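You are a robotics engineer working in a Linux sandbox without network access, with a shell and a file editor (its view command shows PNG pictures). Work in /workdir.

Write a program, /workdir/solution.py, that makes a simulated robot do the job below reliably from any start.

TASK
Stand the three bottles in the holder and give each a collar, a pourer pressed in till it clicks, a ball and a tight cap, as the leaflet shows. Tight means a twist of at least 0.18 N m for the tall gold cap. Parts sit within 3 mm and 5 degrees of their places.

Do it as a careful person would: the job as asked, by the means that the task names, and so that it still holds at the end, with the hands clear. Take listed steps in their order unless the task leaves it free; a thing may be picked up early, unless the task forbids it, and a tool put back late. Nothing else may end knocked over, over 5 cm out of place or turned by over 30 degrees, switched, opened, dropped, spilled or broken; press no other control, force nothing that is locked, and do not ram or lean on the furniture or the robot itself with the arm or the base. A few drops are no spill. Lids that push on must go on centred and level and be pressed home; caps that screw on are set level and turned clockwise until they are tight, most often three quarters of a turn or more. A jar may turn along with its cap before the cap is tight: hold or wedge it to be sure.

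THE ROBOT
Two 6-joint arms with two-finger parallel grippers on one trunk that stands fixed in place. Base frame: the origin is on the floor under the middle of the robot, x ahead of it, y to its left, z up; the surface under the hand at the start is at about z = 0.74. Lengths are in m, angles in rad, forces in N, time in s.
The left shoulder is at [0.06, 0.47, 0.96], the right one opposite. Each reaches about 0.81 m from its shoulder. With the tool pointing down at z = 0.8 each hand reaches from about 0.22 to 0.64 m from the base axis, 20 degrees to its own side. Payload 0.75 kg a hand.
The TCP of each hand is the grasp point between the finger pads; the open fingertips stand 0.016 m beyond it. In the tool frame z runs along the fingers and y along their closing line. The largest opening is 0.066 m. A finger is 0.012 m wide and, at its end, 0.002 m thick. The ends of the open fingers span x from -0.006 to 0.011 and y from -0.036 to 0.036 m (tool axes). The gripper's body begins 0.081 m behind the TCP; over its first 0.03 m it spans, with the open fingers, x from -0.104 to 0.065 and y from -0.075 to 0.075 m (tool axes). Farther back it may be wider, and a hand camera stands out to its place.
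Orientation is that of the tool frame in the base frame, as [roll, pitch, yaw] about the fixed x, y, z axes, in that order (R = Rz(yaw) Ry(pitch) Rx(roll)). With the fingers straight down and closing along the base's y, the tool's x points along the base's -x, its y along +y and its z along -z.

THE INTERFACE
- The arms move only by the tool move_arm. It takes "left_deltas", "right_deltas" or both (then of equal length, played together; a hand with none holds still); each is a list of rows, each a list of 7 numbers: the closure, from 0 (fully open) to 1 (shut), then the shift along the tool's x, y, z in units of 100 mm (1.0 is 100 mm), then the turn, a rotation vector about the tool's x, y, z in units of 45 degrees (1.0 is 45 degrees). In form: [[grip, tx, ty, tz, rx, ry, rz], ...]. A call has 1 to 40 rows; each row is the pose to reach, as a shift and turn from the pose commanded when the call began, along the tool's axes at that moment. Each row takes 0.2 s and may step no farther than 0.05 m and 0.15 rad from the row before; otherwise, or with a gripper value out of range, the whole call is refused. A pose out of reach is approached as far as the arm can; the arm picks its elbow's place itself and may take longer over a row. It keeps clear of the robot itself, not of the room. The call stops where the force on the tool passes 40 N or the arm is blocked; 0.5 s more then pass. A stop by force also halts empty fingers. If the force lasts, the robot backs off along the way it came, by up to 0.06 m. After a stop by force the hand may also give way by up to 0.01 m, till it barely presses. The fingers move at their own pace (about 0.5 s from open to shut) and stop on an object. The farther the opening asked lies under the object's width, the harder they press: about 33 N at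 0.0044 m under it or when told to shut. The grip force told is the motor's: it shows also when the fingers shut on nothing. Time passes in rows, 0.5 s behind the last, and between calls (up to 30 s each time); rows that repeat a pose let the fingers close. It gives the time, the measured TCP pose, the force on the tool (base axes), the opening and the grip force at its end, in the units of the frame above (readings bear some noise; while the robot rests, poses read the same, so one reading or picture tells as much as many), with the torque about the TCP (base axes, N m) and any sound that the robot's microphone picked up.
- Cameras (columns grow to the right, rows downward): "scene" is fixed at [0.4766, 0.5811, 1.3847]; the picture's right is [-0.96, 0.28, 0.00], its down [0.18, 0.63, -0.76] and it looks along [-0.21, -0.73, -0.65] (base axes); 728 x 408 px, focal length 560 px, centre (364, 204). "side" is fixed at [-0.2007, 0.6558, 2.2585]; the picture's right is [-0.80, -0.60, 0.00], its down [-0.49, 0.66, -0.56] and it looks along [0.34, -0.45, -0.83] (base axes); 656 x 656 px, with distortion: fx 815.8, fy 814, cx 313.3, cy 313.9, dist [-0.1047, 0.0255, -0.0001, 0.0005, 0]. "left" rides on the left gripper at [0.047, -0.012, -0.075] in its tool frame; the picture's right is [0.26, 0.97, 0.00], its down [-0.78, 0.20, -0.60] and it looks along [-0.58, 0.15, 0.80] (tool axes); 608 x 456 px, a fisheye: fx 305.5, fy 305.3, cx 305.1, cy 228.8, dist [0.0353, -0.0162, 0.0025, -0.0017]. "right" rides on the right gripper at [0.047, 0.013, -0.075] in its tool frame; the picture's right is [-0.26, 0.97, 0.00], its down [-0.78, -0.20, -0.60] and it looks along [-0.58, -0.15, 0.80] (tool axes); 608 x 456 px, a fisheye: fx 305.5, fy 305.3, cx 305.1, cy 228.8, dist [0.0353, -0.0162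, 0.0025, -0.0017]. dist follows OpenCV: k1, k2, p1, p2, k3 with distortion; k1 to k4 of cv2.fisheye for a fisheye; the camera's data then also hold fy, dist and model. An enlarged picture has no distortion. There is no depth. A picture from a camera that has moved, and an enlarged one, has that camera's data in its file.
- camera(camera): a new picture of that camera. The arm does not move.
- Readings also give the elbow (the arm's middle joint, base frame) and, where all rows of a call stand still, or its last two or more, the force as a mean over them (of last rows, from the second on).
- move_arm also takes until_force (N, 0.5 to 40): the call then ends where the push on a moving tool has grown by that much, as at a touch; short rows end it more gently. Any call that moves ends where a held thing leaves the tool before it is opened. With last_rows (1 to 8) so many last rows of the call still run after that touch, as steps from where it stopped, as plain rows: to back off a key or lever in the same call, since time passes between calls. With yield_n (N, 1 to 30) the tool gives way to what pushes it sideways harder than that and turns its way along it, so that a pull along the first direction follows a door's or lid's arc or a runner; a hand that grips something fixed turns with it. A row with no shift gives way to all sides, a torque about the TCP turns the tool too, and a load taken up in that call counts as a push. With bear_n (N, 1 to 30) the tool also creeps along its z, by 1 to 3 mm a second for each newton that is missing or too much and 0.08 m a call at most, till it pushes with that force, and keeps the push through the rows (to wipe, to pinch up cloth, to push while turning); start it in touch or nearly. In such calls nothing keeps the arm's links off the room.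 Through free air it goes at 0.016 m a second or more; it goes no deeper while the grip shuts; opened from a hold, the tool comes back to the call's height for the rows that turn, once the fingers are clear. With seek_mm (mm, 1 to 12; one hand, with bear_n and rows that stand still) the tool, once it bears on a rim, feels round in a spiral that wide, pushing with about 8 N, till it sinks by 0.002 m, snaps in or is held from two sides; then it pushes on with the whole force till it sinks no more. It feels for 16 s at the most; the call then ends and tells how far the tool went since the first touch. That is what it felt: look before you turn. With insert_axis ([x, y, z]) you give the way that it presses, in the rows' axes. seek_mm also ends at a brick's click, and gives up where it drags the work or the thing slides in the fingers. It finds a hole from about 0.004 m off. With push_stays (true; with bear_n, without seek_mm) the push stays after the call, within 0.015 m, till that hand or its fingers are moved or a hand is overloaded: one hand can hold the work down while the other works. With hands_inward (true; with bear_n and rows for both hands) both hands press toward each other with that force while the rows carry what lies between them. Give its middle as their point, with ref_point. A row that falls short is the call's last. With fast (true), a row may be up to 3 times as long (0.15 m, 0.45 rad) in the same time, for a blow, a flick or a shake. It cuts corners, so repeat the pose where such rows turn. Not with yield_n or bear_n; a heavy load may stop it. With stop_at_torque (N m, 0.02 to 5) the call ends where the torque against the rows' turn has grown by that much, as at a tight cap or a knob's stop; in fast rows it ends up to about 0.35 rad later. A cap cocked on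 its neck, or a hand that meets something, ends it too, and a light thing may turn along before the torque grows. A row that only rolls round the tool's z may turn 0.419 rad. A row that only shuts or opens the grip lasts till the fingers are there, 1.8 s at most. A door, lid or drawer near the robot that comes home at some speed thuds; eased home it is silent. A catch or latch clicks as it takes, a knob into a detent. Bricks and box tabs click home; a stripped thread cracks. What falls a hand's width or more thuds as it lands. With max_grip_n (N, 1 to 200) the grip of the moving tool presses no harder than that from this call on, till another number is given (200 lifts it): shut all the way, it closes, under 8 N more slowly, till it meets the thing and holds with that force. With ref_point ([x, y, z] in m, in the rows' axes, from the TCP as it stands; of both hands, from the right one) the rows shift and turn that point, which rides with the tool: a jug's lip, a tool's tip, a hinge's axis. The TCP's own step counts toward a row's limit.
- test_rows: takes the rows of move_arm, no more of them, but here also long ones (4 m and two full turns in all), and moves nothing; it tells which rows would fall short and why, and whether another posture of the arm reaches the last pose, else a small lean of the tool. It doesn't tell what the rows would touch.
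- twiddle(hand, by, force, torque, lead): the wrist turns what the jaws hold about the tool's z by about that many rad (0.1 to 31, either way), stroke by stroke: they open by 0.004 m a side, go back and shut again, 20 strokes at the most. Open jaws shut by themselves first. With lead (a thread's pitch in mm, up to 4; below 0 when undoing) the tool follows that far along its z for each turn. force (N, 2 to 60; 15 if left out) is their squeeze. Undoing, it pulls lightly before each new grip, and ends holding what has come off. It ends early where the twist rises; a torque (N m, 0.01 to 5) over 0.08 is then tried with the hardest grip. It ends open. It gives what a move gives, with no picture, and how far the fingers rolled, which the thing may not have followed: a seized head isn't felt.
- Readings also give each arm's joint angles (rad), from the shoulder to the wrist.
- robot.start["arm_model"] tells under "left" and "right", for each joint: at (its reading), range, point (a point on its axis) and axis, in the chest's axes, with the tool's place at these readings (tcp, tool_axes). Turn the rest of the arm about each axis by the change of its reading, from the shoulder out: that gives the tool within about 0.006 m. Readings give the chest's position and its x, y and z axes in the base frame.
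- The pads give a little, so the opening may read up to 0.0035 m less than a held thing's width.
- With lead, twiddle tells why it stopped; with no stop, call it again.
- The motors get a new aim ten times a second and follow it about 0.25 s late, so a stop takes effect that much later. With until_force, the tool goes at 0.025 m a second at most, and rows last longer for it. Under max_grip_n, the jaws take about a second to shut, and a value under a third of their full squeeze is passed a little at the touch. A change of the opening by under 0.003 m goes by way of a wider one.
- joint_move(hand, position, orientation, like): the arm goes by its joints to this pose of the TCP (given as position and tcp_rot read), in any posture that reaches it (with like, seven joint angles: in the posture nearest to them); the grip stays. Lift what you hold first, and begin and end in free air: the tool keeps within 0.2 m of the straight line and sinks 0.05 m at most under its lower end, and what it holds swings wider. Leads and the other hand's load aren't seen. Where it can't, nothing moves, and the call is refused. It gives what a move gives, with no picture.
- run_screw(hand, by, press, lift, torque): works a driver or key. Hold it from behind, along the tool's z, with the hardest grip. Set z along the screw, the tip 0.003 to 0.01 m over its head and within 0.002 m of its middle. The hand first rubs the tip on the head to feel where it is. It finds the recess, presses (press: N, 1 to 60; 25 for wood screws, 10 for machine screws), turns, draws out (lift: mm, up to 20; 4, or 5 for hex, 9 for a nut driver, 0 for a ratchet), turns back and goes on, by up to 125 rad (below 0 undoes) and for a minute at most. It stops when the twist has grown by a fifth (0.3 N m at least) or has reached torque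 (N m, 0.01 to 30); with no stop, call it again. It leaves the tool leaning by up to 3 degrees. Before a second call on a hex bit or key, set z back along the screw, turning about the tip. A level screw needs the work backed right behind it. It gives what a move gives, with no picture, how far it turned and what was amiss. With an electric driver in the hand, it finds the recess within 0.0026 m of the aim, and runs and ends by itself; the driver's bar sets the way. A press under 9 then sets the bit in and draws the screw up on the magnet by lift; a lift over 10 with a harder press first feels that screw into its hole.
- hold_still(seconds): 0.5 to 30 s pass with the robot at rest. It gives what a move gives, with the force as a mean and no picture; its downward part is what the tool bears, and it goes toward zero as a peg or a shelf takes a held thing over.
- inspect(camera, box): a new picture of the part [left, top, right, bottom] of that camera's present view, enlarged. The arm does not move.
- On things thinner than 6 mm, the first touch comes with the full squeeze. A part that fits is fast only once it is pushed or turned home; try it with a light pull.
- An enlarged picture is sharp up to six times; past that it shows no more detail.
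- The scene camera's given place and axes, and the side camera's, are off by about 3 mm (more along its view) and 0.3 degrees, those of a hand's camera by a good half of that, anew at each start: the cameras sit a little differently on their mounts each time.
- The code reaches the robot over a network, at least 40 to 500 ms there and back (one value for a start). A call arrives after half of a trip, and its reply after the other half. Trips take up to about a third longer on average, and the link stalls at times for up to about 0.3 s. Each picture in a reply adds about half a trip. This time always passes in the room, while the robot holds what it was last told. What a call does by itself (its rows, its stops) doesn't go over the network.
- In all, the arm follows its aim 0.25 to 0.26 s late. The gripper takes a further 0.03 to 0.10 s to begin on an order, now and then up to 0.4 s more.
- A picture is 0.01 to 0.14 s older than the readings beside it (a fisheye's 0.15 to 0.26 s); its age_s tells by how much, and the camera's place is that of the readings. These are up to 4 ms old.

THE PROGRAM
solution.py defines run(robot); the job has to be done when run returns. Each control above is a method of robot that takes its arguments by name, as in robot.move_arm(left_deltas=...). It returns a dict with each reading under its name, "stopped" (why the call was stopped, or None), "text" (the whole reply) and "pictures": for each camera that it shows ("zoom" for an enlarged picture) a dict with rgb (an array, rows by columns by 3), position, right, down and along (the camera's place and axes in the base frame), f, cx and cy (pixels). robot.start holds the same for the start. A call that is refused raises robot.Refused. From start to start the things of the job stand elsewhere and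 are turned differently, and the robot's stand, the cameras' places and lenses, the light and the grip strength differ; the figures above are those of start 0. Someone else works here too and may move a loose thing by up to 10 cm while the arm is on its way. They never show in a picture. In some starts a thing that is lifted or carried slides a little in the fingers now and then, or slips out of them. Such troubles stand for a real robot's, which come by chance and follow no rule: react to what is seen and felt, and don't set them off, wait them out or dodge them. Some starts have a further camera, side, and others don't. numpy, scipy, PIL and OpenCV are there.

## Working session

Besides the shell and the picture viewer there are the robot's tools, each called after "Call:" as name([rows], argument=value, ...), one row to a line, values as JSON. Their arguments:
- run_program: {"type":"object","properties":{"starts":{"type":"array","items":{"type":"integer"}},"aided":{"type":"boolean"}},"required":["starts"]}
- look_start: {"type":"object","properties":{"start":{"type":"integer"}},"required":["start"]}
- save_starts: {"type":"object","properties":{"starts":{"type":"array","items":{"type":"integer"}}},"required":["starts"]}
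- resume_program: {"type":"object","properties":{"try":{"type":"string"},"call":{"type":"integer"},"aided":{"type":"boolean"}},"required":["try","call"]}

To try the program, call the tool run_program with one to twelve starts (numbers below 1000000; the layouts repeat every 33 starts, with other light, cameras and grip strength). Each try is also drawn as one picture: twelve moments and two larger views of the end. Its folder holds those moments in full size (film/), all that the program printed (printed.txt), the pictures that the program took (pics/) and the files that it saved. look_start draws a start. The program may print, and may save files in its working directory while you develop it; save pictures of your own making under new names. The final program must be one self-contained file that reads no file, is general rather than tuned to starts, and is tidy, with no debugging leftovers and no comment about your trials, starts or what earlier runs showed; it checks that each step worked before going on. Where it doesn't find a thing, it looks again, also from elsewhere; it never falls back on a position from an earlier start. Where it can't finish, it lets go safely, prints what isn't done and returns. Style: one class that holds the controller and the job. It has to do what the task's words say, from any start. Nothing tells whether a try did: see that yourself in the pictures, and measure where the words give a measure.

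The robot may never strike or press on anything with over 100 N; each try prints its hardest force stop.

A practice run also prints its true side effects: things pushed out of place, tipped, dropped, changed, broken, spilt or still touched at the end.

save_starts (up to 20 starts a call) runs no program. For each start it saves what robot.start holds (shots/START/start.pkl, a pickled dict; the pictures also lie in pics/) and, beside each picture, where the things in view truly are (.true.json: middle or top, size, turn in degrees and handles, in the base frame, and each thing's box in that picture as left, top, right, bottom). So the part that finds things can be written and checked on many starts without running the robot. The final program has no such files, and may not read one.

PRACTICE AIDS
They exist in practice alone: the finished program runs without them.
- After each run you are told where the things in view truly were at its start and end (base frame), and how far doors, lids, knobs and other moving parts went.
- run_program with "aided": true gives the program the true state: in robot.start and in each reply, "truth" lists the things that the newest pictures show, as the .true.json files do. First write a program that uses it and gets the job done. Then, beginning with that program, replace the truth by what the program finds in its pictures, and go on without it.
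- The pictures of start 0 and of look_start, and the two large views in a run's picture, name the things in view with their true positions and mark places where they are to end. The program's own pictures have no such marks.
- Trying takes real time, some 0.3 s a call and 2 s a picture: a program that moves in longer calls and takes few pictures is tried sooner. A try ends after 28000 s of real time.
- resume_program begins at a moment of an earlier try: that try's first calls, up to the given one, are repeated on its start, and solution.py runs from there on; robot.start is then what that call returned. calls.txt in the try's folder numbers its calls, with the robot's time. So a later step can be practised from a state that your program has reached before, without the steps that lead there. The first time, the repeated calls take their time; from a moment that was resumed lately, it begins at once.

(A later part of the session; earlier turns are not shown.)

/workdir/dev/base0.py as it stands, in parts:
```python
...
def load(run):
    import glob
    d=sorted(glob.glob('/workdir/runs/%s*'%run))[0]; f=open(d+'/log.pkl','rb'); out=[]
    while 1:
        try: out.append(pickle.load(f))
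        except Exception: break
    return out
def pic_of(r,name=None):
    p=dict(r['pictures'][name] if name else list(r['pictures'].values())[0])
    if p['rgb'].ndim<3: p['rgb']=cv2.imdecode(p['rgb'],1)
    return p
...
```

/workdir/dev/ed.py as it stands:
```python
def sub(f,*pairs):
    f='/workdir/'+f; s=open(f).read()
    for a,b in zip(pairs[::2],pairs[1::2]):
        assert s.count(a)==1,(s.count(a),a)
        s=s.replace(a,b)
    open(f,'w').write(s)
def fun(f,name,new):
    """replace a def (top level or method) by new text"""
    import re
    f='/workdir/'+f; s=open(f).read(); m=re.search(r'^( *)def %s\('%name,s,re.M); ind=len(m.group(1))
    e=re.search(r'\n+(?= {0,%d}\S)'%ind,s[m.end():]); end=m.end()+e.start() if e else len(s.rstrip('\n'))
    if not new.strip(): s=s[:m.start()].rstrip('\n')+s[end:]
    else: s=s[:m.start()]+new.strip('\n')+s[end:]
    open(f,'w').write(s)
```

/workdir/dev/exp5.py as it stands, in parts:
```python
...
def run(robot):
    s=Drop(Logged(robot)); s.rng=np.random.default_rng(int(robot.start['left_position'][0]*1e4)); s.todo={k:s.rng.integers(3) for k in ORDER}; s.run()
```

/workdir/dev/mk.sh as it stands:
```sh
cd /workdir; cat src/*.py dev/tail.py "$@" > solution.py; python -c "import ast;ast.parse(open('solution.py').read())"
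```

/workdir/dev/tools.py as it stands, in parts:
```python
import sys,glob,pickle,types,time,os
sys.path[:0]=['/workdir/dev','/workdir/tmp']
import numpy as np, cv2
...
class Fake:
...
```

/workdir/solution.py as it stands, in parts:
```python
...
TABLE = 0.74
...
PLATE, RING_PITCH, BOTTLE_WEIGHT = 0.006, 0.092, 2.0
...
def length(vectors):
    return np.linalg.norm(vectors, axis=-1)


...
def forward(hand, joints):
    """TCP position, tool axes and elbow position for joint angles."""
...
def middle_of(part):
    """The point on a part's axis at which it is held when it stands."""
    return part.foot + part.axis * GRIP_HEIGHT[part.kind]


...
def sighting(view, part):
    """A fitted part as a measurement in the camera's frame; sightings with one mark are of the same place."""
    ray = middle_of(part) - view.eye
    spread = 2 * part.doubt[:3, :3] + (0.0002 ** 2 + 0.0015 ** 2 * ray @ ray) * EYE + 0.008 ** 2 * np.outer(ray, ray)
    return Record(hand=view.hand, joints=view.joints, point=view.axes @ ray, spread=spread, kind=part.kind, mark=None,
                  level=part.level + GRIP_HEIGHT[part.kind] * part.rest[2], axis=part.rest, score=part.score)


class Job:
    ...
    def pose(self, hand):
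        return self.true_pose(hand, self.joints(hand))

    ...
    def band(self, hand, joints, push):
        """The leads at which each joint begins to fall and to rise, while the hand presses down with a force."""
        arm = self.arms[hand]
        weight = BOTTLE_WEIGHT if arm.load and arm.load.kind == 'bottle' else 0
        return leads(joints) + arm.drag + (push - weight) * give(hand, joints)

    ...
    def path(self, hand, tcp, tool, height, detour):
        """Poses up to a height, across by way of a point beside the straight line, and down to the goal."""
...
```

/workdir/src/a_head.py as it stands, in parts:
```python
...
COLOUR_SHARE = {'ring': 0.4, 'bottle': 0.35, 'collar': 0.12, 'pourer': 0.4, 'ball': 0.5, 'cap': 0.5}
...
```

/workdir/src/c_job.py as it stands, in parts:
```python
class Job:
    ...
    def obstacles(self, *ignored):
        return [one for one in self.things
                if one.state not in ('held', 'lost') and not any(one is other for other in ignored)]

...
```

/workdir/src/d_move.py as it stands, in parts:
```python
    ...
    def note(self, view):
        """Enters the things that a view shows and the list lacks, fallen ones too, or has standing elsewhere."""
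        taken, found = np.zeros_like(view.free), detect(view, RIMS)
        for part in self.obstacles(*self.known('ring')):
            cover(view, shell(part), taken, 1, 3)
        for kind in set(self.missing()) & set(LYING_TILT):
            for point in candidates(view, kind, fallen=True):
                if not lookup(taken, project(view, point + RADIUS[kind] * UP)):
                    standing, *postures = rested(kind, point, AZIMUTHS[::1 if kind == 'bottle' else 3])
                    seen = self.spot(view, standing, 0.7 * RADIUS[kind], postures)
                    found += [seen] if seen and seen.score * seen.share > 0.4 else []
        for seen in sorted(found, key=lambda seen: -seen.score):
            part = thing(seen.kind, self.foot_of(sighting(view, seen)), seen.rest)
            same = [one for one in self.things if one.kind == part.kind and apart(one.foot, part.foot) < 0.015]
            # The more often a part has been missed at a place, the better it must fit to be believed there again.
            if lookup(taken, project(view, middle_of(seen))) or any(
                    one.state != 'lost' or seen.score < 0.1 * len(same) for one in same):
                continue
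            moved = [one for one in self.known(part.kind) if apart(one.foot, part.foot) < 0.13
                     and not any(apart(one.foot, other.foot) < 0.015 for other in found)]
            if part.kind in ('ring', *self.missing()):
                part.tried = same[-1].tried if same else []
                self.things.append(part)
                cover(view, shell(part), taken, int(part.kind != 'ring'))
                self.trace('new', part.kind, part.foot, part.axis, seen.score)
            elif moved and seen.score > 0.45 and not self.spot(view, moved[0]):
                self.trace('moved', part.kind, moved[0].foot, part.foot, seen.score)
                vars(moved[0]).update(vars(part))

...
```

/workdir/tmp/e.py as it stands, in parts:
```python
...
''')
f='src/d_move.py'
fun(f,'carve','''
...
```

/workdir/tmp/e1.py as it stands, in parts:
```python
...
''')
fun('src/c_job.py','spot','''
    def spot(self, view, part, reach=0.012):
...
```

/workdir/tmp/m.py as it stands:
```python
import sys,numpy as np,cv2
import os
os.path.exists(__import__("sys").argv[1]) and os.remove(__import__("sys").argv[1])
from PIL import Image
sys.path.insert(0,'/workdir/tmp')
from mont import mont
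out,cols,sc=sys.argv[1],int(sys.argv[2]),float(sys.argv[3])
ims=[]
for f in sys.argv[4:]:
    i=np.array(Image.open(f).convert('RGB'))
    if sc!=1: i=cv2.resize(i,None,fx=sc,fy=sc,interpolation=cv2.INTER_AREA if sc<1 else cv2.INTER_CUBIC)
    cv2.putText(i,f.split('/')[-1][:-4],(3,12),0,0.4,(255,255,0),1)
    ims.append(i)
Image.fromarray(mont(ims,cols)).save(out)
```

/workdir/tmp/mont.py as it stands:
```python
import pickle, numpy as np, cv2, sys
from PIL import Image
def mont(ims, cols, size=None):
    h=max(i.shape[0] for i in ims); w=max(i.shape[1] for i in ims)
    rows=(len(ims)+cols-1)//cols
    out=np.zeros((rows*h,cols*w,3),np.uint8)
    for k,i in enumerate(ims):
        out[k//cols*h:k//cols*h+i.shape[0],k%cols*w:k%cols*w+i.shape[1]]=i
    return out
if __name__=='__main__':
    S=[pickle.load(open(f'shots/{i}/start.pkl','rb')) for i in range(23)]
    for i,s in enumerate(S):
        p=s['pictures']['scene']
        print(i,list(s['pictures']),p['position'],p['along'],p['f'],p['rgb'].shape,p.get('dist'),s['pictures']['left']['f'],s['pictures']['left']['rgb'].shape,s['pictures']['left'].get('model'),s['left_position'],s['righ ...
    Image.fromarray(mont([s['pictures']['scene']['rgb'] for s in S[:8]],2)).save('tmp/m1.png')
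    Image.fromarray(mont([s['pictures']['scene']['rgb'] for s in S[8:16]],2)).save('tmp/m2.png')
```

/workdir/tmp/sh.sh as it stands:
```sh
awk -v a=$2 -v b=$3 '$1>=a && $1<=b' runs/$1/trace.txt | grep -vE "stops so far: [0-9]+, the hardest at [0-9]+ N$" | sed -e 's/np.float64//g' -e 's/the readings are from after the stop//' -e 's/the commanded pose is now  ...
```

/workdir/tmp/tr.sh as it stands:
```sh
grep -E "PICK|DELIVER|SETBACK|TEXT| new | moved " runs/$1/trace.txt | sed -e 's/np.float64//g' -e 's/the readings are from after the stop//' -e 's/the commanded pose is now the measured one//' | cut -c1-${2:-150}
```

Call:
run_program(starts=[0,2,7,9], aided=true)

```text
start 0: the program crashed; ended at 43 s after 19 calls; force stops 0; side effects: none; picture: runs/027_start0/film.png
truly, at the start (base frame, m): small red bottle middle [0.509, 0.172, 0.815], turned -25.0 degrees; neck collar middle [0.317, -0.258, 0.746], turned -42.0 degrees; valve ball middle [0.437, -0.194, 0.746], turned -162.0 degrees; small red bottle middle [0.238, 0.017, 0.815], turned -108.0 degrees; neck collar middle [0.39, -0.504, 0.746], turned -143.0 degrees; valve ball middle [0.515, 0.039, 0.746], turned 129.0 degrees; small red bottle middle [0.447, 0.079, 0.815], turned 71.0 degrees; neck collar middle [0.45, -0.406, 0.746], turned 27.0 degrees; valve ball middle [0.553, -0.107, 0.746], turned -100.0 degrees; pourer middle [0.257, -0.144, 0.753], turned 143.0 degrees; tall gold cap middle [0.565, -0.413, 0.759], turned 127.0 degrees; pourer middle [0.525, -0.317, 0.753], turned -3.0 degrees; tall gold cap middle [0.42, -0.304, 0.759], turned -87.0 degrees; pourer middle [0.409, -0.252, 0.753], turned -12.0 degrees; tall gold cap middle [0.263, -0.347, 0.759],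 turned 118.0 degrees; ball rest middle [0.485, -0.08, 0.744], turned -90.0 degrees
truly, at the end (base frame, m): small red bottle middle [0.509, 0.172, 0.815], turned -25.0 degrees; neck collar middle [0.317, -0.258, 0.746], turned -42.0 degrees; valve ball middle [0.437, -0.194, 0.746], turned -162.0 degrees; small red bottle middle [0.238, 0.017, 0.815], turned -108.0 degrees; neck collar middle [0.39, -0.504, 0.746], turned -143.0 degrees; valve ball middle [0.515, 0.039, 0.746], turned 129.0 degrees; small red bottle middle [0.447, 0.079, 0.815], turned 71.0 degrees; neck collar middle [0.45, -0.406, 0.746], turned 27.0 degrees; valve ball middle [0.553, -0.107, 0.746], turned -100.0 degrees; pourer middle [0.257, -0.144, 0.753], turned 143.0 degrees; tall gold cap middle [0.565, -0.413, 0.759], turned 127.0 degrees; pourer middle [0.525, -0.317, 0.753], turned -3.0 degrees; tall gold cap middle [0.42, -0.304, 0.759], turned -87.0 degrees; pourer middle [0.409, -0.252, 0.753], turned -12.0 degrees; tall gold cap middle [0.263, -0.347, 0.759], turned 118.0 degrees; leaflet middle [0.697, -0.035, 0.873], turned -94.0 degrees
Traceback (most recent call last):
  File "solution.py", line 1440, in run
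    s=Drop(Logged(robot)); s.rng=np.random.default_rng(int(robot.start['left_position'][0]*1e4)); s.todo={k:s.rng.integers(3) for k in ORDER}; s.run()
                                                                                                                                               ~~~~~^^
  File "solution.py", line 1344, in run
    working = working and setbacks < 40 and self.advance() and bool(self.undone())
                                            ~~~~~~~~~~~~^^
  File "solution.py", line 1382, in advance
    s.save('state%d'%s.robot.n); return Job.advance(s)
                                        ~~~~~~~~~~~^^^
  File "solution.py", line 1293, in advance
    self.survey()
    ~~~~~~~~~~~^^
  File "solution.py", line 1044, in survey
    groups = sorted(self.interpret(views), key=lambda group: -sum(sight.score for sight in group.sights))
                    ~~~~~~~~~~~~~~^^^^^^^
  File "solution.py", line 655, in interpret
    batches = [[sighting(view, part, TABLE + PLATE * (part.kind == 'ring'))
                ~~~~~~~~^^^^^^^^^^^^^^^^^^^^^^^^^^^^^^^^^^^^^^^^^^^^^^^^^^^
TypeError: sighting() takes 2 positional arguments but 3 were given

start 2: the program crashed; ended at 43 s after 19 calls; force stops 0; side effects: none; picture: runs/027_start2/film.png
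truly, at the start (base frame, m): small red bottle middle [0.259, 0.01, 0.815], turned 25.0 degrees; neck collar middle [0.514, -0.193, 0.746], turned 164.0 degrees; valve ball middle [0.372, -0.227, 0.746], turned -39.0 degrees; small red bottle middle [0.52, 0.094, 0.815], turned -154.0 degrees; neck collar middle [0.345, -0.511, 0.746], turned 42.0 degrees; valve ball middle [0.458, -0.109, 0.746], turned -171.0 degrees; small red bottle middle [0.252, 0.133, 0.815], turned 22.0 degrees; neck collar middle [0.22, -0.605, 0.746], turned -107.0 degrees; valve ball middle [0.409, -0.419, 0.746], turned -154.0 degrees; pourer middle [0.329, -0.447, 0.753], turned 96.0 degrees; tall gold cap middle [0.418, -0.019, 0.759], turned -46.0 degrees; pourer middle [0.386, -0.374, 0.753], turned 45.0 degrees; tall gold cap middle [0.503, -0.42, 0.759], turned 78.0 degrees; pourer middle [0.52, -0.486, 0.753], turned -166.0 degrees; tall gold cap middle [0.268, -0.401, 0.759], turned 84.0 degrees; ball rest middle [0.435, -0.23, 0.744], turned -90.0 degrees
truly, at the end (base frame, m): small red bottle middle [0.259, 0.01, 0.815], turned 25.0 degrees; neck collar middle [0.514, -0.193, 0.746], turned 164.0 degrees; valve ball middle [0.372, -0.227, 0.746], turned -39.0 degrees; small red bottle middle [0.52, 0.094, 0.815], turned -154.0 degrees; neck collar middle [0.345, -0.511, 0.746], turned 42.0 degrees; valve ball middle [0.458, -0.109, 0.746], turned -171.0 degrees; small red bottle middle [0.252, 0.133, 0.815], turned 22.0 degrees; neck collar middle [0.22, -0.605, 0.746], turned -107.0 degrees; valve ball middle [0.409, -0.419, 0.746], turned -154.0 degrees; pourer middle [0.329, -0.447, 0.753], turned 96.0 degrees; tall gold cap middle [0.418, -0.019, 0.759], turned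 -46.0 degrees; pourer middle [0.386, -0.374, 0.753], turned 45.0 degrees; tall gold cap middle [0.503, -0.42, 0.759], turned 78.0 degrees; pourer middle [0.52, -0.486, 0.753], turned -166.0 degrees; tall gold cap middle [0.268, -0.401, 0.759], turned 84.0 degrees
Traceback (most recent call last):
  File "solution.py", line 1440, in run
    s=Drop(Logged(robot)); s.rng=np.random.default_rng(int(robot.start['left_position'][0]*1e4)); s.todo={k:s.rng.integers(3) for k in ORDER}; s.run()
                                                                                                                                               ~~~~~^^
  File "solution.py", line 1344, in run
    working = working and setbacks < 40 and self.advance() and bool(self.undone())
                                            ~~~~~~~~~~~~^^
  File "solution.py", line 1382, in advance
    s.save('state%d'%s.robot.n); return Job.advance(s)
                                        ~~~~~~~~~~~^^^
  File "solution.py", line 1293, in advance
    self.survey()
    ~~~~~~~~~~~^^
  File "solution.py", line 1044, in survey
    groups = sorted(self.interpret(views), key=lambda group: -sum(sight.score for sight in group.sights))
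                    ~~~~~~~~~~~~~~^^^^^^^
  File "solution.py", line 655, in interpret
    batches = [[sighting(view, part, TABLE + PLATE * (part.kind == 'ring'))
                ~~~~~~~~^^^^^^^^^^^^^^^^^^^^^^^^^^^^^^^^^^^^^^^^^^^^^^^^^^^
TypeError: sighting() takes 2 positional arguments but 3 were given

start 7: the program crashed; ended at 44 s after 19 calls; force stops 0; side effects: none; picture: runs/027_start7/film.png
truly, at the start (base frame, m): small red bottle middle [0.478, 0.228, 0.815], turned 170.0 degrees; neck collar middle [0.428, -0.139, 0.746], turned 0.0 degrees; valve ball middle [0.406, 0.083, 0.746], turned -123.0 degrees; small red bottle middle [0.225, 0.008, 0.815], turned 22.0 degrees; neck collar middle [0.273, -0.133, 0.746], turned 170.0 degrees; valve ball middle [0.283, 0.099, 0.746], turned -101.0 degrees; small red bottle middle [0.382, 0.162, 0.815], turned -105.0 degrees; neck collar middle [0.509, -0.529, 0.746], turned 18.0 degrees; valve ball middle [0.327, -0.431, 0.746], turned 34.0 degrees; pourer middle [0.421, -0.272, 0.753], turned 109.0 degrees; tall gold cap middle [0.364, -0.379, 0.759], turned -166.0 degrees; pourer middle [0.6, -0.344, 0.753], turned -17.0 degrees; tall gold cap middle [0.483, -0.294, 0.759], turned 163.0 degrees; pourer middle [0.281, -0.289, 0.753], turned 74.0 degrees; tall gold cap middle [0.55, -0.227, 0.759], turned -105.0 degrees; ball rest middle [0.485, -0.13, 0.744], turned -90.0 degrees
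truly, at the end (base frame, m): small red bottle middle [0.478, 0.228, 0.815], turned 170.0 degrees; neck collar middle [0.428, -0.139, 0.746], turned 0.0 degrees; valve ball middle [0.406, 0.083, 0.746], turned -123.0 degrees; small red bottle middle [0.225, 0.008, 0.815], turned 22.0 degrees; neck collar middle [0.273, -0.133, 0.746], turned 170.0 degrees; small red bottle middle [0.382, 0.162, 0.815], turned -105.0 degrees; neck collar middle [0.509, -0.529, 0.746], turned 18.0 degrees; valve ball middle [0.327, -0.431, 0.746], turned 34.0 degrees; pourer middle [0.421, -0.272, 0.753], turned 109.0 degrees; tall gold cap middle [0.364, -0.379, 0.759], turned -166.0 degrees; pourer middle [0.6, -0.344, 0.753], turned -17.0 degrees; tall gold cap middle [0.483, -0.294, 0.759], turned 163.0 degrees; pourer middle [0.281, -0.289, 0.753], turned 74.0 degrees; tall gold cap middle [0.55, -0.227, 0.759], turned -105.0 degrees
Traceback (most recent call last):
  File "solution.py", line 1440, in run
    s=Drop(Logged(robot)); s.rng=np.random.default_rng(int(robot.start['left_position'][0]*1e4)); s.todo={k:s.rng.integers(3) for k in ORDER}; s.run()
                                                                                                                                               ~~~~~^^
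  File "solution.py", line 1344, in run
    working = working and setbacks < 40 and self.advance() and bool(self.undone())
                                            ~~~~~~~~~~~~^^
  File "solution.py", line 1382, in advance
    s.save('state%d'%s.robot.n); return Job.advance(s)
                                        ~~~~~~~~~~~^^^
  File "solution.py", line 1293, in advance
    self.survey()
    ~~~~~~~~~~~^^
  File "solution.py", line 1044, in survey
    groups = sorted(self.interpret(views), key=lambda group: -sum(sight.score for sight in group.sights))
                    ~~~~~~~~~~~~~~^^^^^^^
  File "solution.py", line 655, in interpret
    batches = [[sighting(view, part, TABLE + PLATE * (part.kind == 'ring'))
                ~~~~~~~~^^^^^^^^^^^^^^^^^^^^^^^^^^^^^^^^^^^^^^^^^^^^^^^^^^^
TypeError: sighting() takes 2 positional arguments but 3 were given

start 9: the program crashed; ended at 45 s after 19 calls; force stops 0; side effects: none; picture: runs/027_start9/film.png
truly, at the start (base frame, m): small red bottle middle [0.508, 0.09, 0.815], turned -175.0 degrees; neck collar middle [0.469, -0.31, 0.746], turned 76.0 degrees; valve ball middle [0.295, 0.178, 0.746], turned -60.0 degrees; small red bottle middle [0.378, 0.235, 0.815], turned 37.0 degrees; neck collar middle [0.28, -0.325, 0.746], turned -162.0 degrees; valve ball middle [0.398, -0.329, 0.746], turned -151.0 degrees; small red bottle middle [0.246, 0.07, 0.815], turned 156.0 degrees; neck collar middle [0.303, -0.228, 0.746], turned 20.0 degrees; valve ball middle [0.583, -0.37, 0.746], turned 20.0 degrees; pourer middle [0.442, 0.048, 0.753], turned 74.0 degrees; tall gold cap middle [0.21, -0.074, 0.759], turned 52.0 degrees; pourer middle [0.548, -0.435, 0.753], turned 104.0 degrees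; tall gold cap middle [0.451, -0.206, 0.759], turned 24.0 degrees; pourer middle [0.246, -0.386, 0.753], turned -101.0 degrees; tall gold cap middle [0.535, -0.275, 0.759], turned -152.0 degrees; ball rest middle [0.485, -0.08, 0.744], turned -90.0 degrees
truly, at the end (base frame, m): small red bottle middle [0.508, 0.09, 0.815], turned -175.0 degrees; neck collar middle [0.469, -0.31, 0.746], turned 76.0 degrees; small red bottle middle [0.378, 0.235, 0.815], turned 37.0 degrees; neck collar middle [0.28, -0.325, 0.746], turned -162.0 degrees; valve ball middle [0.398, -0.329, 0.746], turned -151.0 degrees; small red bottle middle [0.246, 0.07, 0.815], turned 156.0 degrees; neck collar middle [0.303, -0.228, 0.746], turned 20.0 degrees; valve ball middle [0.583, -0.37, 0.746], turned 20.0 degrees; pourer middle [0.442, 0.048, 0.753], turned 74.0 degrees; tall gold cap middle [0.21, -0.074, 0.759], turned 52.0 degrees; pourer middle [0.548, -0.435, 0.753], turned 104.0 degrees; tall gold cap middle [0.451, -0.206, 0.759], turned 24.0 degrees; pourer middle [0.246, -0.386, 0.753], turned -101.0 degrees; tall gold cap middle [0.535, -0.275, 0.759], turned -152.0 degrees; ball rest middle [0.485, -0.08, 0.744], turned -90.0 degrees
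Traceback (most recent call last):
  File "solution.py", line 1440, in run
    s=Drop(Logged(robot)); s.rng=np.random.default_rng(int(robot.start['left_position'][0]*1e4)); s.todo={k:s.rng.integers(3) for k in ORDER}; s.run()
                                                                                                                                               ~~~~~^^
  File "solution.py", line 1344, in run
    working = working and setbacks < 40 and self.advance() and bool(self.undone())
                                            ~~~~~~~~~~~~^^
  File "solution.py", line 1382, in advance
    s.save('state%d'%s.robot.n); return Job.advance(s)
                                        ~~~~~~~~~~~^^^
  File "solution.py", line 1293, in advance
    self.survey()
    ~~~~~~~~~~~^^
  File "solution.py", line 1044, in survey
    groups = sorted(self.interpret(views), key=lambda group: -sum(sight.score for sight in group.sights))
                    ~~~~~~~~~~~~~~^^^^^^^
  File "solution.py", line 655, in interpret
    batches = [[sighting(view, part, TABLE + PLATE * (part.kind == 'ring'))
                ~~~~~~~~^^^^^^^^^^^^^^^^^^^^^^^^^^^^^^^^^^^^^^^^^^^^^^^^^^^
TypeError: sighting() takes 2 positional arguments but 3 were given
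```

```bash
cd /workdir; python - <<'E'
import sys; sys.path.insert(0,'/workdir/dev')
from ed import *
sub('src/c_job.py',"""[[sighting(view, part, TABLE + PLATE * (part.kind == 'ring'))
                        for part in detect""","""[[sighting(view, part) for part in detect""")
E
cat > tmp/smoke.py <<'E'
# ideal robot; pictures come from the logged pose nearest to the present one
import sys; sys.path.insert(0,'/workdir/dev')
from tools import *
import runpy
L=load(sys.argv[1] if sys.argv[1:] else '025_start46'); os.makedirs('/tmp/smoke',exist_ok=True); os.chdir('/tmp/smoke')
G=runpy.run_path('/workdir/solution.py')
class R(Fake):
    def __init__(s): Fake.__init__(s,L); s.r=dict(s.start); s.k=0; s.n=0
    def out(s,h,**kw):
        q=job.arms[h].command; q=q-job.band(h,q,0).mean(0); p,t,_=forward(h,q); s.n+=1
        if s.n>700: sys.exit()
        s.r=dict(s.r,**{h+'_position':p.tolist(),h+'_tcp_rot':Rotation.from_matrix(t).as_euler('xyz').tolist()},pictures={},stopped=None,text='',heard='click',**kw); return s.r
    def joint_move(s,hand,**k): return s.out(hand)
    def move_arm(s,**k):
        h='left' if 'left_deltas' in k else 'right'; a=job.arms[h]
        return s.out(h,**{h+'_gripper_width':a.width or (a.load.part if a.load else min(job.obstacles(),key=lambda p:length(middle_of(p)-job.pose(h)[0]))).width})
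    def camera(s,camera):
        if camera=='scene': return s.r
        C=[(length(np.array(r[camera+'_position'])-s.r[camera+'_position'])+1e-4*abs(n-s.k),n,r) for n,name,kw,r in L if name=='camera' and kw['camera']==camera]
        _,s.k,r=min(C,key=lambda c:c[0]); job.reply=s.r=dict(r,pictures={camera:pic_of(r)}); return s.r
job=G['Dev'](G['Logged'](R())); job.probe=False; job.run()
E
sh dev/mk.sh dev/exp5.py; export OMP_NUM_THREADS=1; timeout 400 python tmp/smoke.py 2>&1 | uniq -c | tail -20; grep -cE "DELIVER" /tmp/smoke/trace.txt; grep -E "spot.*\] \[" /tmp/smoke/trace.txt | head -20 | cut -c1-170
```

```text
      1     working = working and setbacks < 40 and self.advance() and bool(self.undone())
      1                                             ~~~~~~~~~~~~^^
      1   File "/workdir/solution.py", line 1381, in advance
      1     s.save('state%d'%s.robot.n); return Job.advance(s)
      1                                         ~~~~~~~~~~~^^^
      1   File "/workdir/solution.py", line 1292, in advance
      1     self.survey()
      1     ~~~~~~~~~~~^^
      1   File "/workdir/solution.py", line 1042, in survey
      1     views.append(self.look(hand))
      1                  ~~~~~~~~~^^^^^^
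      1   File "/workdir/solution.py", line 550, in look
      1     view, load = self.view_of(hand, self.robot.camera(camera=hand)['pictures'][hand]), self.arms[hand].load
      1                                     ~~~~~~~~~~~~~~~~~^^^^^^^^^^^^^
      1   File "/workdir/solution.py", line 1370, in call
      1     r=getattr(s._r,name)(**kw); s.n+=1; s._dump(name,kw,r); s.t=r.get('time',s.t)
      1   File "/workdir/tmp/smoke.py", line 19, in camera
      1     C=[(length(np.array(r[camera+'_position'])-s.r[camera+'_position'])+1e-4*abs(n-s.k),n,r) for n,name,kw,r in L if name=='camera' and kw['camera']==camera]
      1                         ~^^^^^^^^^^^^^^^^^^^^
      1 KeyError: 'right_position'
0
```

```bash
cd /workdir; sed -i "s/^G=runpy/for i in range(1,len(L)): L[i]=(*L[i][:3],{**L[i-1][3],**L[i][3]})\nG=runpy/" tmp/smoke.py; export OMP_NUM_THREADS=1; timeout 500 python tmp/smoke.py 2>&1 | uniq -c | tail -12; grep -cE "DELIVER" /tmp/smoke/trace.txt; grep -E "spot.*\] \[" /tmp/smoke/trace.txt | head -12 | cut -c1-170
```

```text
      2 Trying again: a bottle is not where it was.
      2 Trying again: something is in the way of the left hand.
      4 Trying again: a bottle is not where it was.
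      1 Trying again: something is in the way of the left hand.
      2 Trying again: a bottle is not where it was.
      7 Trying again: something is in the way of the right hand.
      3 Trying again: something is in the way of the left hand.
      1 Trying again: a bottle is not where it was.
      1 Trying again: something is in the way of the left hand.
      2 Trying again: a bottle is not where it was.
      2 Trying again: something is in the way of the right hand.
      1 Not done: bottle place 1 has no bottle; bottle place 1 has no collar; bottle place 1 has no pourer; bottle place 1 has no ball; bottle place 1 has no cap; bottle place 2 has no bottle; bottle place 2 has no collar; bottle place 2 has no pourer; bottle place 2 has no ball; bottle place 2 has no cap; bottle place 3 has no bottle; bottle place 3 has no collar; bottle place 3 has no pourer; bottle place 3 has no ball; bottle place 3 has no cap.
0
21 44/12 spot bottle [0.291 0.197 0.74 ] d [74.7 13.4 29.5] score 0.27 share 0.22 col 0.10 [-0.983 -0.185  0.   ] [0.05 0.04 0.06]
21 44/14 spot bottle [ 0.667 -0.091  0.74 ] d [-44.9  46.1  41.8] score 0.28 share 1.00 col 0.13 [ 0.796 -0.605  0.   ] [0.17 0.12 0.11 0.09]
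25 140/16 spot bottle [0.315 0.165 0.74 ] d [67.7 -5.8 33.2] score 0.29 share 0.71 col 0.48 [-0.999  0.041  0.   ] [0.18 0.15 0.14 0.15]
25 140/18 spot bottle [ 0.491 -0.174  0.74 ] d [18.   9.4  0.4] score 0.30 share 0.88 col 0.40 [0. 0. 1.] [0.29 0.1  0.09 0.1 ]
25 140/19 spot bottle [0.714 0.025 0.74 ] d [-30.6 -45.8  19.1] score 0.39 share 0.91 col 0.15 [0.295 0.955 0.   ] [0.07 0.14 0.12 0.16]
25 140/21 spot bottle [0.714 0.154 0.74 ] d [35.2 88.1 43.1] score 0.47 share 0.80 col 0.10 [-0.39  -0.921  0.   ] [0.17 0.19 0.11 0.12]
27 140/23 spot bottle [0.315 0.165 0.74 ] d [67.7 -5.8 33.2] score 0.29 share 0.71 col 0.48 [-0.999  0.041  0.   ] [0.18 0.15 0.14 0.15]
27 140/25 spot bottle [ 0.491 -0.174  0.74 ] d [18.   9.4  0.4] score 0.30 share 0.88 col 0.40 [0. 0. 1.] [0.29 0.1  0.09 0.1 ]
27 140/26 spot bottle [0.714 0.025 0.74 ] d [-30.6 -45.8  19.1] score 0.39 share 0.91 col 0.15 [0.295 0.955 0.   ] [0.07 0.14 0.12 0.16]
27 140/28 spot bottle [0.714 0.154 0.74 ] d [35.2 88.1 43.1] score 0.47 share 0.80 col 0.10 [-0.39  -0.921  0.   ] [0.17 0.19 0.11 0.12]
29 140/31 spot bottle [0.315 0.165 0.74 ] d [67.7 -5.8 33.2] score 0.29 share 0.71 col 0.48 [-0.999  0.041  0.   ] [0.18 0.15 0.14 0.15]
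29 140/32 spot bottle [ 0.491 -0.174  0.74 ] d [18.   9.4  0.4] score 0.30 share 0.88 col 0.40 [0. 0. 1.] [0.29 0.1  0.09 0.1 ]
```

```bash
cd /workdir; python - <<'E'
import sys; sys.path.insert(0,'/workdir/dev')
from ed import *
sub('src/d_move.py',"""                    found += [seen] if seen and seen.score * seen.share > 0.4 else []
""","""                    if seen and seen.score * seen.share > 0.4 and seen.colour > COLOUR_SHARE[kind]:
                        found.append(seen)
""")
E
sh dev/mk.sh dev/exp5.py; export OMP_NUM_THREADS=1; timeout 300 python tmp/smoke.py 025_start20 2>&1 | uniq -c | cut -c1-200 | head -12; grep -cE "DELIVER" /tmp/smoke/trace.txt
```

```text
0
```

Call:
run_program(starts=[0], aided=true)

```text
start 0: the program ran to its end; ended at 970 s after 539 calls; force stops 0; side effects: none; picture: runs/028_start0/film.png
truly, at the start (base frame, m): small red bottle middle [0.509, 0.172, 0.815], turned -25.0 degrees; neck collar middle [0.317, -0.258, 0.746], turned -42.0 degrees; valve ball middle [0.437, -0.194, 0.746], turned -162.0 degrees; small red bottle middle [0.238, 0.017, 0.815], turned -108.0 degrees; neck collar middle [0.39, -0.504, 0.746], turned -143.0 degrees; valve ball middle [0.515, 0.039, 0.746], turned 129.0 degrees; small red bottle middle [0.447, 0.079, 0.815], turned 71.0 degrees; neck collar middle [0.45, -0.406, 0.746], turned 27.0 degrees; valve ball middle [0.553, -0.107, 0.746], turned -100.0 degrees; pourer middle [0.257, -0.144, 0.753], turned 143.0 degrees; tall gold cap middle [0.565, -0.413, 0.759], turned 127.0 degrees; pourer middle [0.525, -0.317, 0.753], turned -3.0 degrees; tall gold cap middle [0.42, -0.304, 0.759], turned -87.0 degrees; pourer middle [0.409, -0.252, 0.753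], turned -12.0 degrees; tall gold cap middle [0.263, -0.347, 0.759], turned 118.0 degrees; ball rest middle [0.485, -0.08, 0.744], turned -90.0 degrees
truly, at the end (base frame, m): small red bottle middle [0.361, -0.051, 0.821], turned -44.0 degrees; neck collar middle [0.36, 0.042, 0.872], turned -136.0 degrees; valve ball middle [0.359, -0.143, 0.906], turned -137.0 degrees; small red bottle middle [0.36, -0.143, 0.821], turned -127.0 degrees; neck collar middle [0.361, -0.051, 0.872], turned -84.0 degrees; valve ball middle [0.36, 0.041, 0.906], turned 149.0 degrees; small red bottle middle [0.361, 0.042, 0.821], turned 59.0 degrees; neck collar middle [0.359, -0.143, 0.872], turned 60.0 degrees; valve ball middle [0.36, -0.05, 0.906], turned -97.0 degrees; pourer middle [0.36, -0.143, 0.898], turned 131.0 degrees; tall gold cap middle [0.36, -0.143, 0.906], turned -125.0 degrees; pourer middle [0.361, 0.042, 0.898], turned -15.0 degrees; tall gold cap middle [0.361, -0.051, 0.906], turned -56.0 degrees; pourer middle [0.361, -0.051, 0.898], turned 7.0 degrees; tall gold cap middle [0.361, 0.042, 0.906], turned -71.0 degrees
drop bottle []
Trying again: dropped.
drop collar [([0.27, -0.27], 180)]
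Trying again: dropped.
Trying again: a collar is not between the fingers.
Trying again: a collar is not between the fingers.
drop pourer []
Trying again: dropped.
Trying again: a pourer has moved.
drop ball []
Trying again: dropped.
drop cap [([0.43, -0.42], 90)]
Trying again: dropped.
Trying again: a cap has moved.
All three bottles are finished.
```

```bash
cd /workdir; sh tmp/tr.sh 028_start0 175 | sed -e 's/  */ /g' | grep -vE "DELIVER .* ring|ring \[" | head -40; grep -E "spot (collar|cap|pourer).*\] \[" runs/028_start0/trace.txt | sed -e 's/  */ /g' | awk '{print}' | grep -vE "score 0\.[012]" | cut -c1-150 | head -40
```

```text
82 152/251 SETBACK dropped
87 160/264 new bottle [0.502 0.162 0.74 ] [0. 0. 1.] 0.5517784524116781
159 277/451 TEXT move_arm heard: thud
164 282/459 SETBACK dropped
169 289/472 new collar [ 0.271 -0.271 0.753] [ 0. 0. -1.] 0.6171921386653187
169 289/484 PICK right collar [ 0.271 -0.271 0.753] [ 0. 0. -1.] lean 0.87 az 170 cost 38.0 collar [ 0.383 -0.424 0.76 ] [ 0.5 -0.866 0. ]
175 316/521 SETBACK a collar is not between the fingers
176 318/534 PICK right collar [ 0.27 -0.27 0.753] [ 0. 0. -1.] lean 0.87 az 170 cost 39.2 collar [ 0.431 -0.436 0.76 ] [-0.5 0.866 0. ]
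180 333/554 SETBACK a collar is not between the fingers
181 335/569 PICK right collar [ 0.27 -0.27 0.753] [ 0. 0. -1.] lean -0.52 az 20 cost 40.4 collar [ 0.431 -0.436 0.76 ] [-0.5 0.866 0. ]
189 364/607 DELIVER right collar collar [ 0.431 -0.436 0.76 ] az 120
197 377/645 PICK right collar [ 0.431 -0.436 0.76 ] [-0.5 0.866 0. ] lean -0.7 az 120 cost 16.3 collar [ 0.386 -0.388 0.74 ] [0. 0. 1.]
205 402/681 DELIVER right collar collar [ 0.386 -0.388 0.74 ] az 110
255 472/802 SETBACK dropped
260 481/821 new pourer [ 0.522 -0.314 0.767] [ 0. 0. -1.] 0.7209238304456007
260 481/839 PICK right pourer [ 0.522 -0.314 0.767] [ 0. 0. -1.] lean 0.87 az 290 cost 34.9 pourer [ 0.393 -0.442 0.753] [-0.5 0.866 0. ]
262 508/869 SETBACK a pourer has moved
279 533/910 TEXT move_arm heard: snap
299 560/958 TEXT move_arm heard: snap
319 588/1014 TEXT move_arm heard: snap
363 654/1116 SETBACK dropped
368 662/1127 new ball [0.519 0.047 0.74 ] [0. 0. 1.] 0.455142100123322
425 753/1261 TEXT move_arm heard: thud
430 758/1268 SETBACK dropped
435 767/1285 new cap [ 0.412 -0.421 0.757] [0.994 0.112 0. ] 0.5907840374277644
435 767/1302 PICK right cap [ 0.412 -0.421 0.757] [0.994 0.112 0. ] lean -0.7 az 10 cost 14.7 cap [ 0.554 -0.388 0.74 ] [0. 0. 1.]
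437 791/1332 SETBACK a cap has moved
438 793/1351 PICK right cap [ 0.449 -0.418 0.757] [-0.995 -0.104 0. ] lean 0.0 az 10 cost 20.2 cap [ 0.522 -0.371 0.757] [-0.5 -0.866 0. ]
446 820/1382 DELIVER right cap cap [ 0.522 -0.371 0.757] az 63
456 831/1417 PICK right cap [ 0.522 -0.371 0.757] [-0.5 -0.866 0. ] lean 0.87 az 60 cost 14.5 cap [ 0.512 -0.304 0.74 ] [0. 0. 1.]
464 856/1455 DELIVER right cap cap [ 0.512 -0.304 0.74 ] az 100
111 207/333 spot collar [ 0.453 -0.406 0.74 ] d [ 0.2 -0.5 0.4] score 0.71 share 1.00 col 0.57 [0. 0. 1.] [0.75 0.16 0.12 0.34]
131 235/380 spot collar [ 0.393 -0.504 0.74 ] d [ 0.6 -0. 0.1] score 0.67 share 1.00 col 0.59 [0. 0. 1.] [0.71 0.18 0.15 0.32]
151 266/432 spot collar [ 0.319 -0.257 0.74 ] d [ 1. 0.3 -0.5] score 0.76 share 1.00 col 0.49 [0. 0. 1.] [0.8 0.16 0.12 0.5 ]
169 289/471 spot collar [ 0.27 -0.264 0.74 ] d [ 0.8 -7.1 11.9] score 0.62 share 1.00 col 0.25 [ 0. 0. -1.] [0.52 0.13 0.22 0.12]
171 312/514 spot collar [ 0.271 -0.271 0.753] d [-0.6 1. 0.3] score 0.70 share 1.00 col 0.73 [ 0. 0. -1.] [0.74 0.41 0.15 0.17]
178 331/548 spot collar [ 0.27 -0.27 0.753] d [-0. -0.2 0.2] score 0.68 share 1.00 col 0.73 [ 0. 0. -1.] [0.72 0.58 0.15 0.16]
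183 355/594 spot collar [ 0.27 -0.27 0.753] d [ 0.6 -1.1 0.2] score 0.70 share 1.00 col 0.30 [ 0. 0. -1.] [0.74 0.47 0.17 0.17]
199 394/668 spot collar [ 0.431 -0.436 0.76 ] d [ 3.8 -1.3 -0.2] score 0.65 share 1.00 col 0.83 [-0.515 0.857 0. ] [0.69 0.12 0.4 0.16]
220 420/716 spot collar [ 0.386 -0.388 0.74 ] d [ 2.8 -1.2 -0. ] score 0.70 share 1.00 col 0.47 [0. 0. 1.] [0.74 0.18 0.12 0.48]
242 455/776 spot pourer [ 0.528 -0.316 0.74 ] d [ 0.3 -0.3 1.1] score 0.68 share 1.00 col 0.68 [0. 0. 1.] [0.72 0.25 0.17 0.41]
260 481/818 spot pourer [ 0.523 -0.314 0.74 ] d [-1.2 0. 29.3] score 0.72 share 1.00 col 1.00 [ 0. 0. -1.] [0.71 0.21 0.2 0.21]
260 481/819 spot pourer [ 0.334 -0.172 0.74 ] d [14.5 -3.9 7.4] score 0.61 share 0.80 col 0.94 [-0.927 -0.013 0.375] [0.15 0.17 0.17 0.26]
260 481/819 spot pourer [ 0.602 -0.229 0.74 ] d [-11.7 -2.2 8.3] score 0.35 share 1.00 col 0.99 [ 0.925 -0.066 0.375] [0.24 0.34 0.17 0.14]
260 481/821 spot pourer [0.899 0.043 0.74 ] d [ 5.2 -8.9 10.1] score 0.39 share 0.75 col 0.98 [-0.418 0.828 0.375] [0.16 0.1 0.18 0.12]
262 508/868 spot pourer [ 0.522 -0.314 0.767] d [ -0.4 -0.9 -25.7] score 0.77 share 1.00 col 0.77 [0. 0. 1.] [0.43 0.77 0.12 0.18]
265 514/877 spot pourer [ 0.412 -0.251 0.74 ] d [0.2 0. 0.8] score 0.63 share 1.00 col 0.69 [0. 0. 1.] [0.67 0.21 0.18 0.42]
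286 542/925 spot pourer [ 0.259 -0.143 0.74 ] d [-0. -0.2 0.2] score 0.68 share 1.00 col 0.56 [0. 0. 1.] [0.72 0.22 0.18 0.43]
306 568/977 spot pourer [ 0.522 -0.315 0.741] d [0.2 1.9 0.4] score 0.81 share 1.00 col 0.69 [0. 0. 1.] [0.85 0.21 0.18 0.54]
417 742/1246 spot cap [ 0.568 -0.413 0.74 ] d [-0.1 -0. 1.4] score 0.68 share 1.00 col 0.91 [0. 0. 1.] [0.72 0.16 0.16 0.43]
435 767/1282 spot cap [ 0.431 -0.419 0.74 ] d [-19.5 -3.2 13.8] score 0.59 share 1.00 col 0.87 [0.994 0.112 0. ] [0.33 0.58 0.59 0.15]
435 767/1283 spot cap [ 0.687 -0.405 0.74 ] d [ -0.7 -19. 17.3] score 0.38 share 1.00 col 0.85 [-0.032 0.999 0. ] [0.24 0.22 0.14 0.33]
435 767/1283 spot cap [ 0.671 -0.54 0.74 ] d [ 3. -15.2 21.9] score 0.30 share 0.89 col 0.45 [0.07 0.998 0. ] [0.2 0.14 0.1 0.2 ]
435 767/1285 spot cap [ 0.884 -0.402 0.74 ] d [ 4.5 -26.1 20.4] score 0.38 share 1.00 col 1.00 [0.09 0.996 0. ] [0.24 0.19 0.19 0.2 ]
437 791/1331 spot cap [ 0.412 -0.421 0.757] d [37. 3.9 -0.3] score 0.68 share 1.00 col 0.88 [-0.995 -0.104 0. ] [0.68 0.14 0.68 0.15]
440 812/1371 spot cap [ 0.449 -0.418 0.757] d [1.5 0.5 1.3] score 0.73 share 1.00 col 0.95 [-0.993 -0.114 0. ] [0.77 0.18 0.45 0.15]
458 849/1440 spot cap [ 0.522 -0.371 0.757] d [ 5. -2. 1.9] score 0.78 share 1.00 col 0.97 [-0.497 -0.868 0. ] [0.82 0.12 0.29 0.11]
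474 871/1482 spot cap [ 0.512 -0.304 0.74 ] d [1.9 1.4 1.2] score 0.75 share 1.00 col 0.89 [0. 0. 1.] [0.79 0.17 0.15 0.45]
493 897/1529 spot cap [ 0.423 -0.303 0.74 ] d [ 0.9 -0.2 0.8] score 0.75 share 1.00 col 0.92 [0. 0. 1.] [0.79 0.13 0.15 0.42]
516 931/1588 spot cap [ 0.265 -0.346 0.74 ] d [ 0.1 -0. 0.4] score 0.71 share 1.00 col 0.93 [0. 0. 1.] [0.75 0.24 0.19 0.4 ]
```

```bash
cd /workdir; R=runs/028_start0; sh tmp/sh.sh 028_start0 170 175; sh tmp/sh.sh 028_start0 436 437;  sh tmp/sh.sh 028_start0 457 473; ls $R/v1[789]*.jpg $R/v20*.jpg $R/v4[3-6]*.jpg | tr '\n' ' '; python tmp/m.py tmp/m1.png 3 0.8 $R/v171.jpg $R/v175.jpg $R/v199.jpg $R/v437.jpg $R/v458.jpg $R/v46[0-9].jpg $R/v260.jpg
```

```text
170 312/512 follow r miss [ 2. 3. -1. 1. 6. -3.] .+-+-- F [-8.1, -5.0, 5.8] w 0.0522
171 312/514 spot collar [ 0.271 -0.271 0.753] d [-0.6 1. 0.3] score 0.70 share 1.00 col 0.73 [ 0. 0. -1.] [0.74 0.41 0.15 0.17]
171 312/515 settle [-2. 1.3 0. ]
172 314/517 follow r miss [ 1. -1. 1. 1. 4. 7.] ...++. F [-7.2, -3.5, 4.6] w 0.0522
172 314/517 settle [-2.3 0.2 -0.2]
173 314/517 follow r miss [-1. -0. 1. 1. 5. -1.] ...++. F [-7.0, -3.7, 4.1] w 0.0522
173 314/517 settle [-2.2 -0.1 -0.4]
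174 316/519 follow r miss [ 3. 4. -1. -1. 4. 2.] .+-+-- F [-9.0, -5.1, 6.4] w 0.0522
175 316/521 spot collar [ 0.27 -0.27 0.753] d [0. 0. 0.] score 0.00 share 0.00 col 0.00
175 316/521 SETBACK a collar is not between the fingers
436 791/1330 follow r miss [ 2. 2. 1. -1. 1. -4.] .++.-+ F [1.7, 1.0, 4.2] w 0.0469
437 791/1331 spot cap [ 0.412 -0.421 0.757] d [37. 3.9 -0.3] score 0.68 share 1.00 col 0.88 [-0.995 -0.104 0. ] [0.68 0.14 0.68 0.15]
437 791/1332 SETBACK a cap has moved
457 849/1437 follow r miss [-2. -3. 12. 4. 4. -2.] .+-+-- F [-4.0, 0.6, 4.5] w 0.0473
458 849/1440 spot cap [ 0.522 -0.371 0.757] d [ 5. -2. 1.9] score 0.78 share 1.00 col 0.97 [-0.497 -0.868 0. ] [0.82 0.12 0.29 0.11]
458 849/1440 settle [ 1.7 -1.4 0. ]
459 850/1442 follow r miss [ 3. -3. -1. 1. -5. 4.] ...+-- F [-2.4, 1.2, 4.9] w 0.0473
459 850/1442 settle [1. 0.3 1.1]
460 852/1444 follow r miss [-1. -1. -1. -4. -1. 4.] .+-+.- F [-9.8, 1.4, 7.8] w 0.0473
461 852/1446 spot cap [ 0.527 -0.373 0.759] d [-0.7 -0.6 0.5] score 0.70 share 0.92 col 0.93
461 852/1446 settle [-0.5 -1.1 -3.3]
462 853/1448 follow r miss [ 0. -0. 0. -2. -1. 1.] .+.+.- F [-10.1, 1.7, 8.1] w 0.0473
462 853/1448 settle [-0.1 -0.1 -0.1]
464 856/1454 follow r miss [-0. 1. 2. -2. 2. 5.] .-+-++ F [12.1, -0.5, -10.9] w 0.0333
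464 856/1455 DELIVER right cap cap [ 0.512 -0.304 0.74 ] az 100
464 856/1455 route right [ 0.51 -0.293 0.8 ] cost 0.10 h 0.812 via [0. 0.] gap 38 slack 0.32 dips 0 16 rows 0.0s
465 861/1464 follow r miss [ 3. -2. 11. -8. -2. 8.] .+.--+ F [-2.6, -0.9, 3.7] w 0.0333
466 861/1466 held cap mid [ 5.2 -0.3 10.2] axis [ 0.648 0.007 -0.762] score 0.82 share 0.76
466 861/1466 route right [ 0.51 -0.294 0.774] cost 0.00 h 0.800 via [0. 0.] gap 28 slack 0.26 dips 0 1 rows 0.0s
467 862/1468 follow r miss [ 4. 7. -6. -8. 3. 1.] ++---+ F [-13.2, -9.3, 5.2] w 0.0333
467 862/1468 settle [ 0.8 0.9 -1.9]
468 863/1469 follow r miss [-1. -3. 1. 4. 2. 1.] ....-. F [-11.2, -7.9, 5.1] w 0.0333
468 863/1469 settle [-0.7 0.3 -0.7]
469 864/1471 follow r miss [-0. 2. 6. 1. -8. 3.] .+.--+ F [-13.2, -8.8, 8.2] w 0.0333
469 864/1471 lower [ 1. 0.6 -5.9] left 1.9
472 868/1475 follow r miss [-0. -2. 5. -5. -1. 0.] .-.++- F [15.9, 11.5, -6.6] w 0.0493
472 868/1476 plan cap [[2.4, 0.7, 0.7], [2.2, 0.0, 0.0], [2.2, 0.0, 0.0]] 2 2
472 868/1476 PICK right cap [ 0.512 -0.304 0.74 ] [0. 0. 1.] lean 0.0 az 70 cost 0.0 ring [ 0.362 -0.141 0.746] [0. 0. 1.]
472 868/1476 route right [ 0.513 -0.3 0.812] cost 0.01 h 0.825 via [0. 0.] gap 18 slack 0.34 dips 0 8 rows 0.0s
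473 871/1480 follow r miss [ -6. -1. 12. 2. -10. -5.] .++.-. F [3.3, 1.2, 5.7] w 0.0473
runs/028_start0/v171.jpg runs/028_start0/v175.jpg runs/028_start0/v178.jpg runs/028_start0/v180.jpg runs/028_start0/v183.jpg runs/028_start0/v185.jpg runs/028_start0/v191.jpg runs/028_start0/v199.jpg runs/028_start0/v202.jpg runs/028_start0/v207.jpg runs/028_start0/v435.jpg runs/028_start0/v437.jpg runs/028_start0/v440.jpg runs/028_start0/v442.jpg runs/028_start0/v448.jpg runs/028_start0/v458.jpg runs/028_start0/v461.jpg runs/028_start0/v466.jpg 
```

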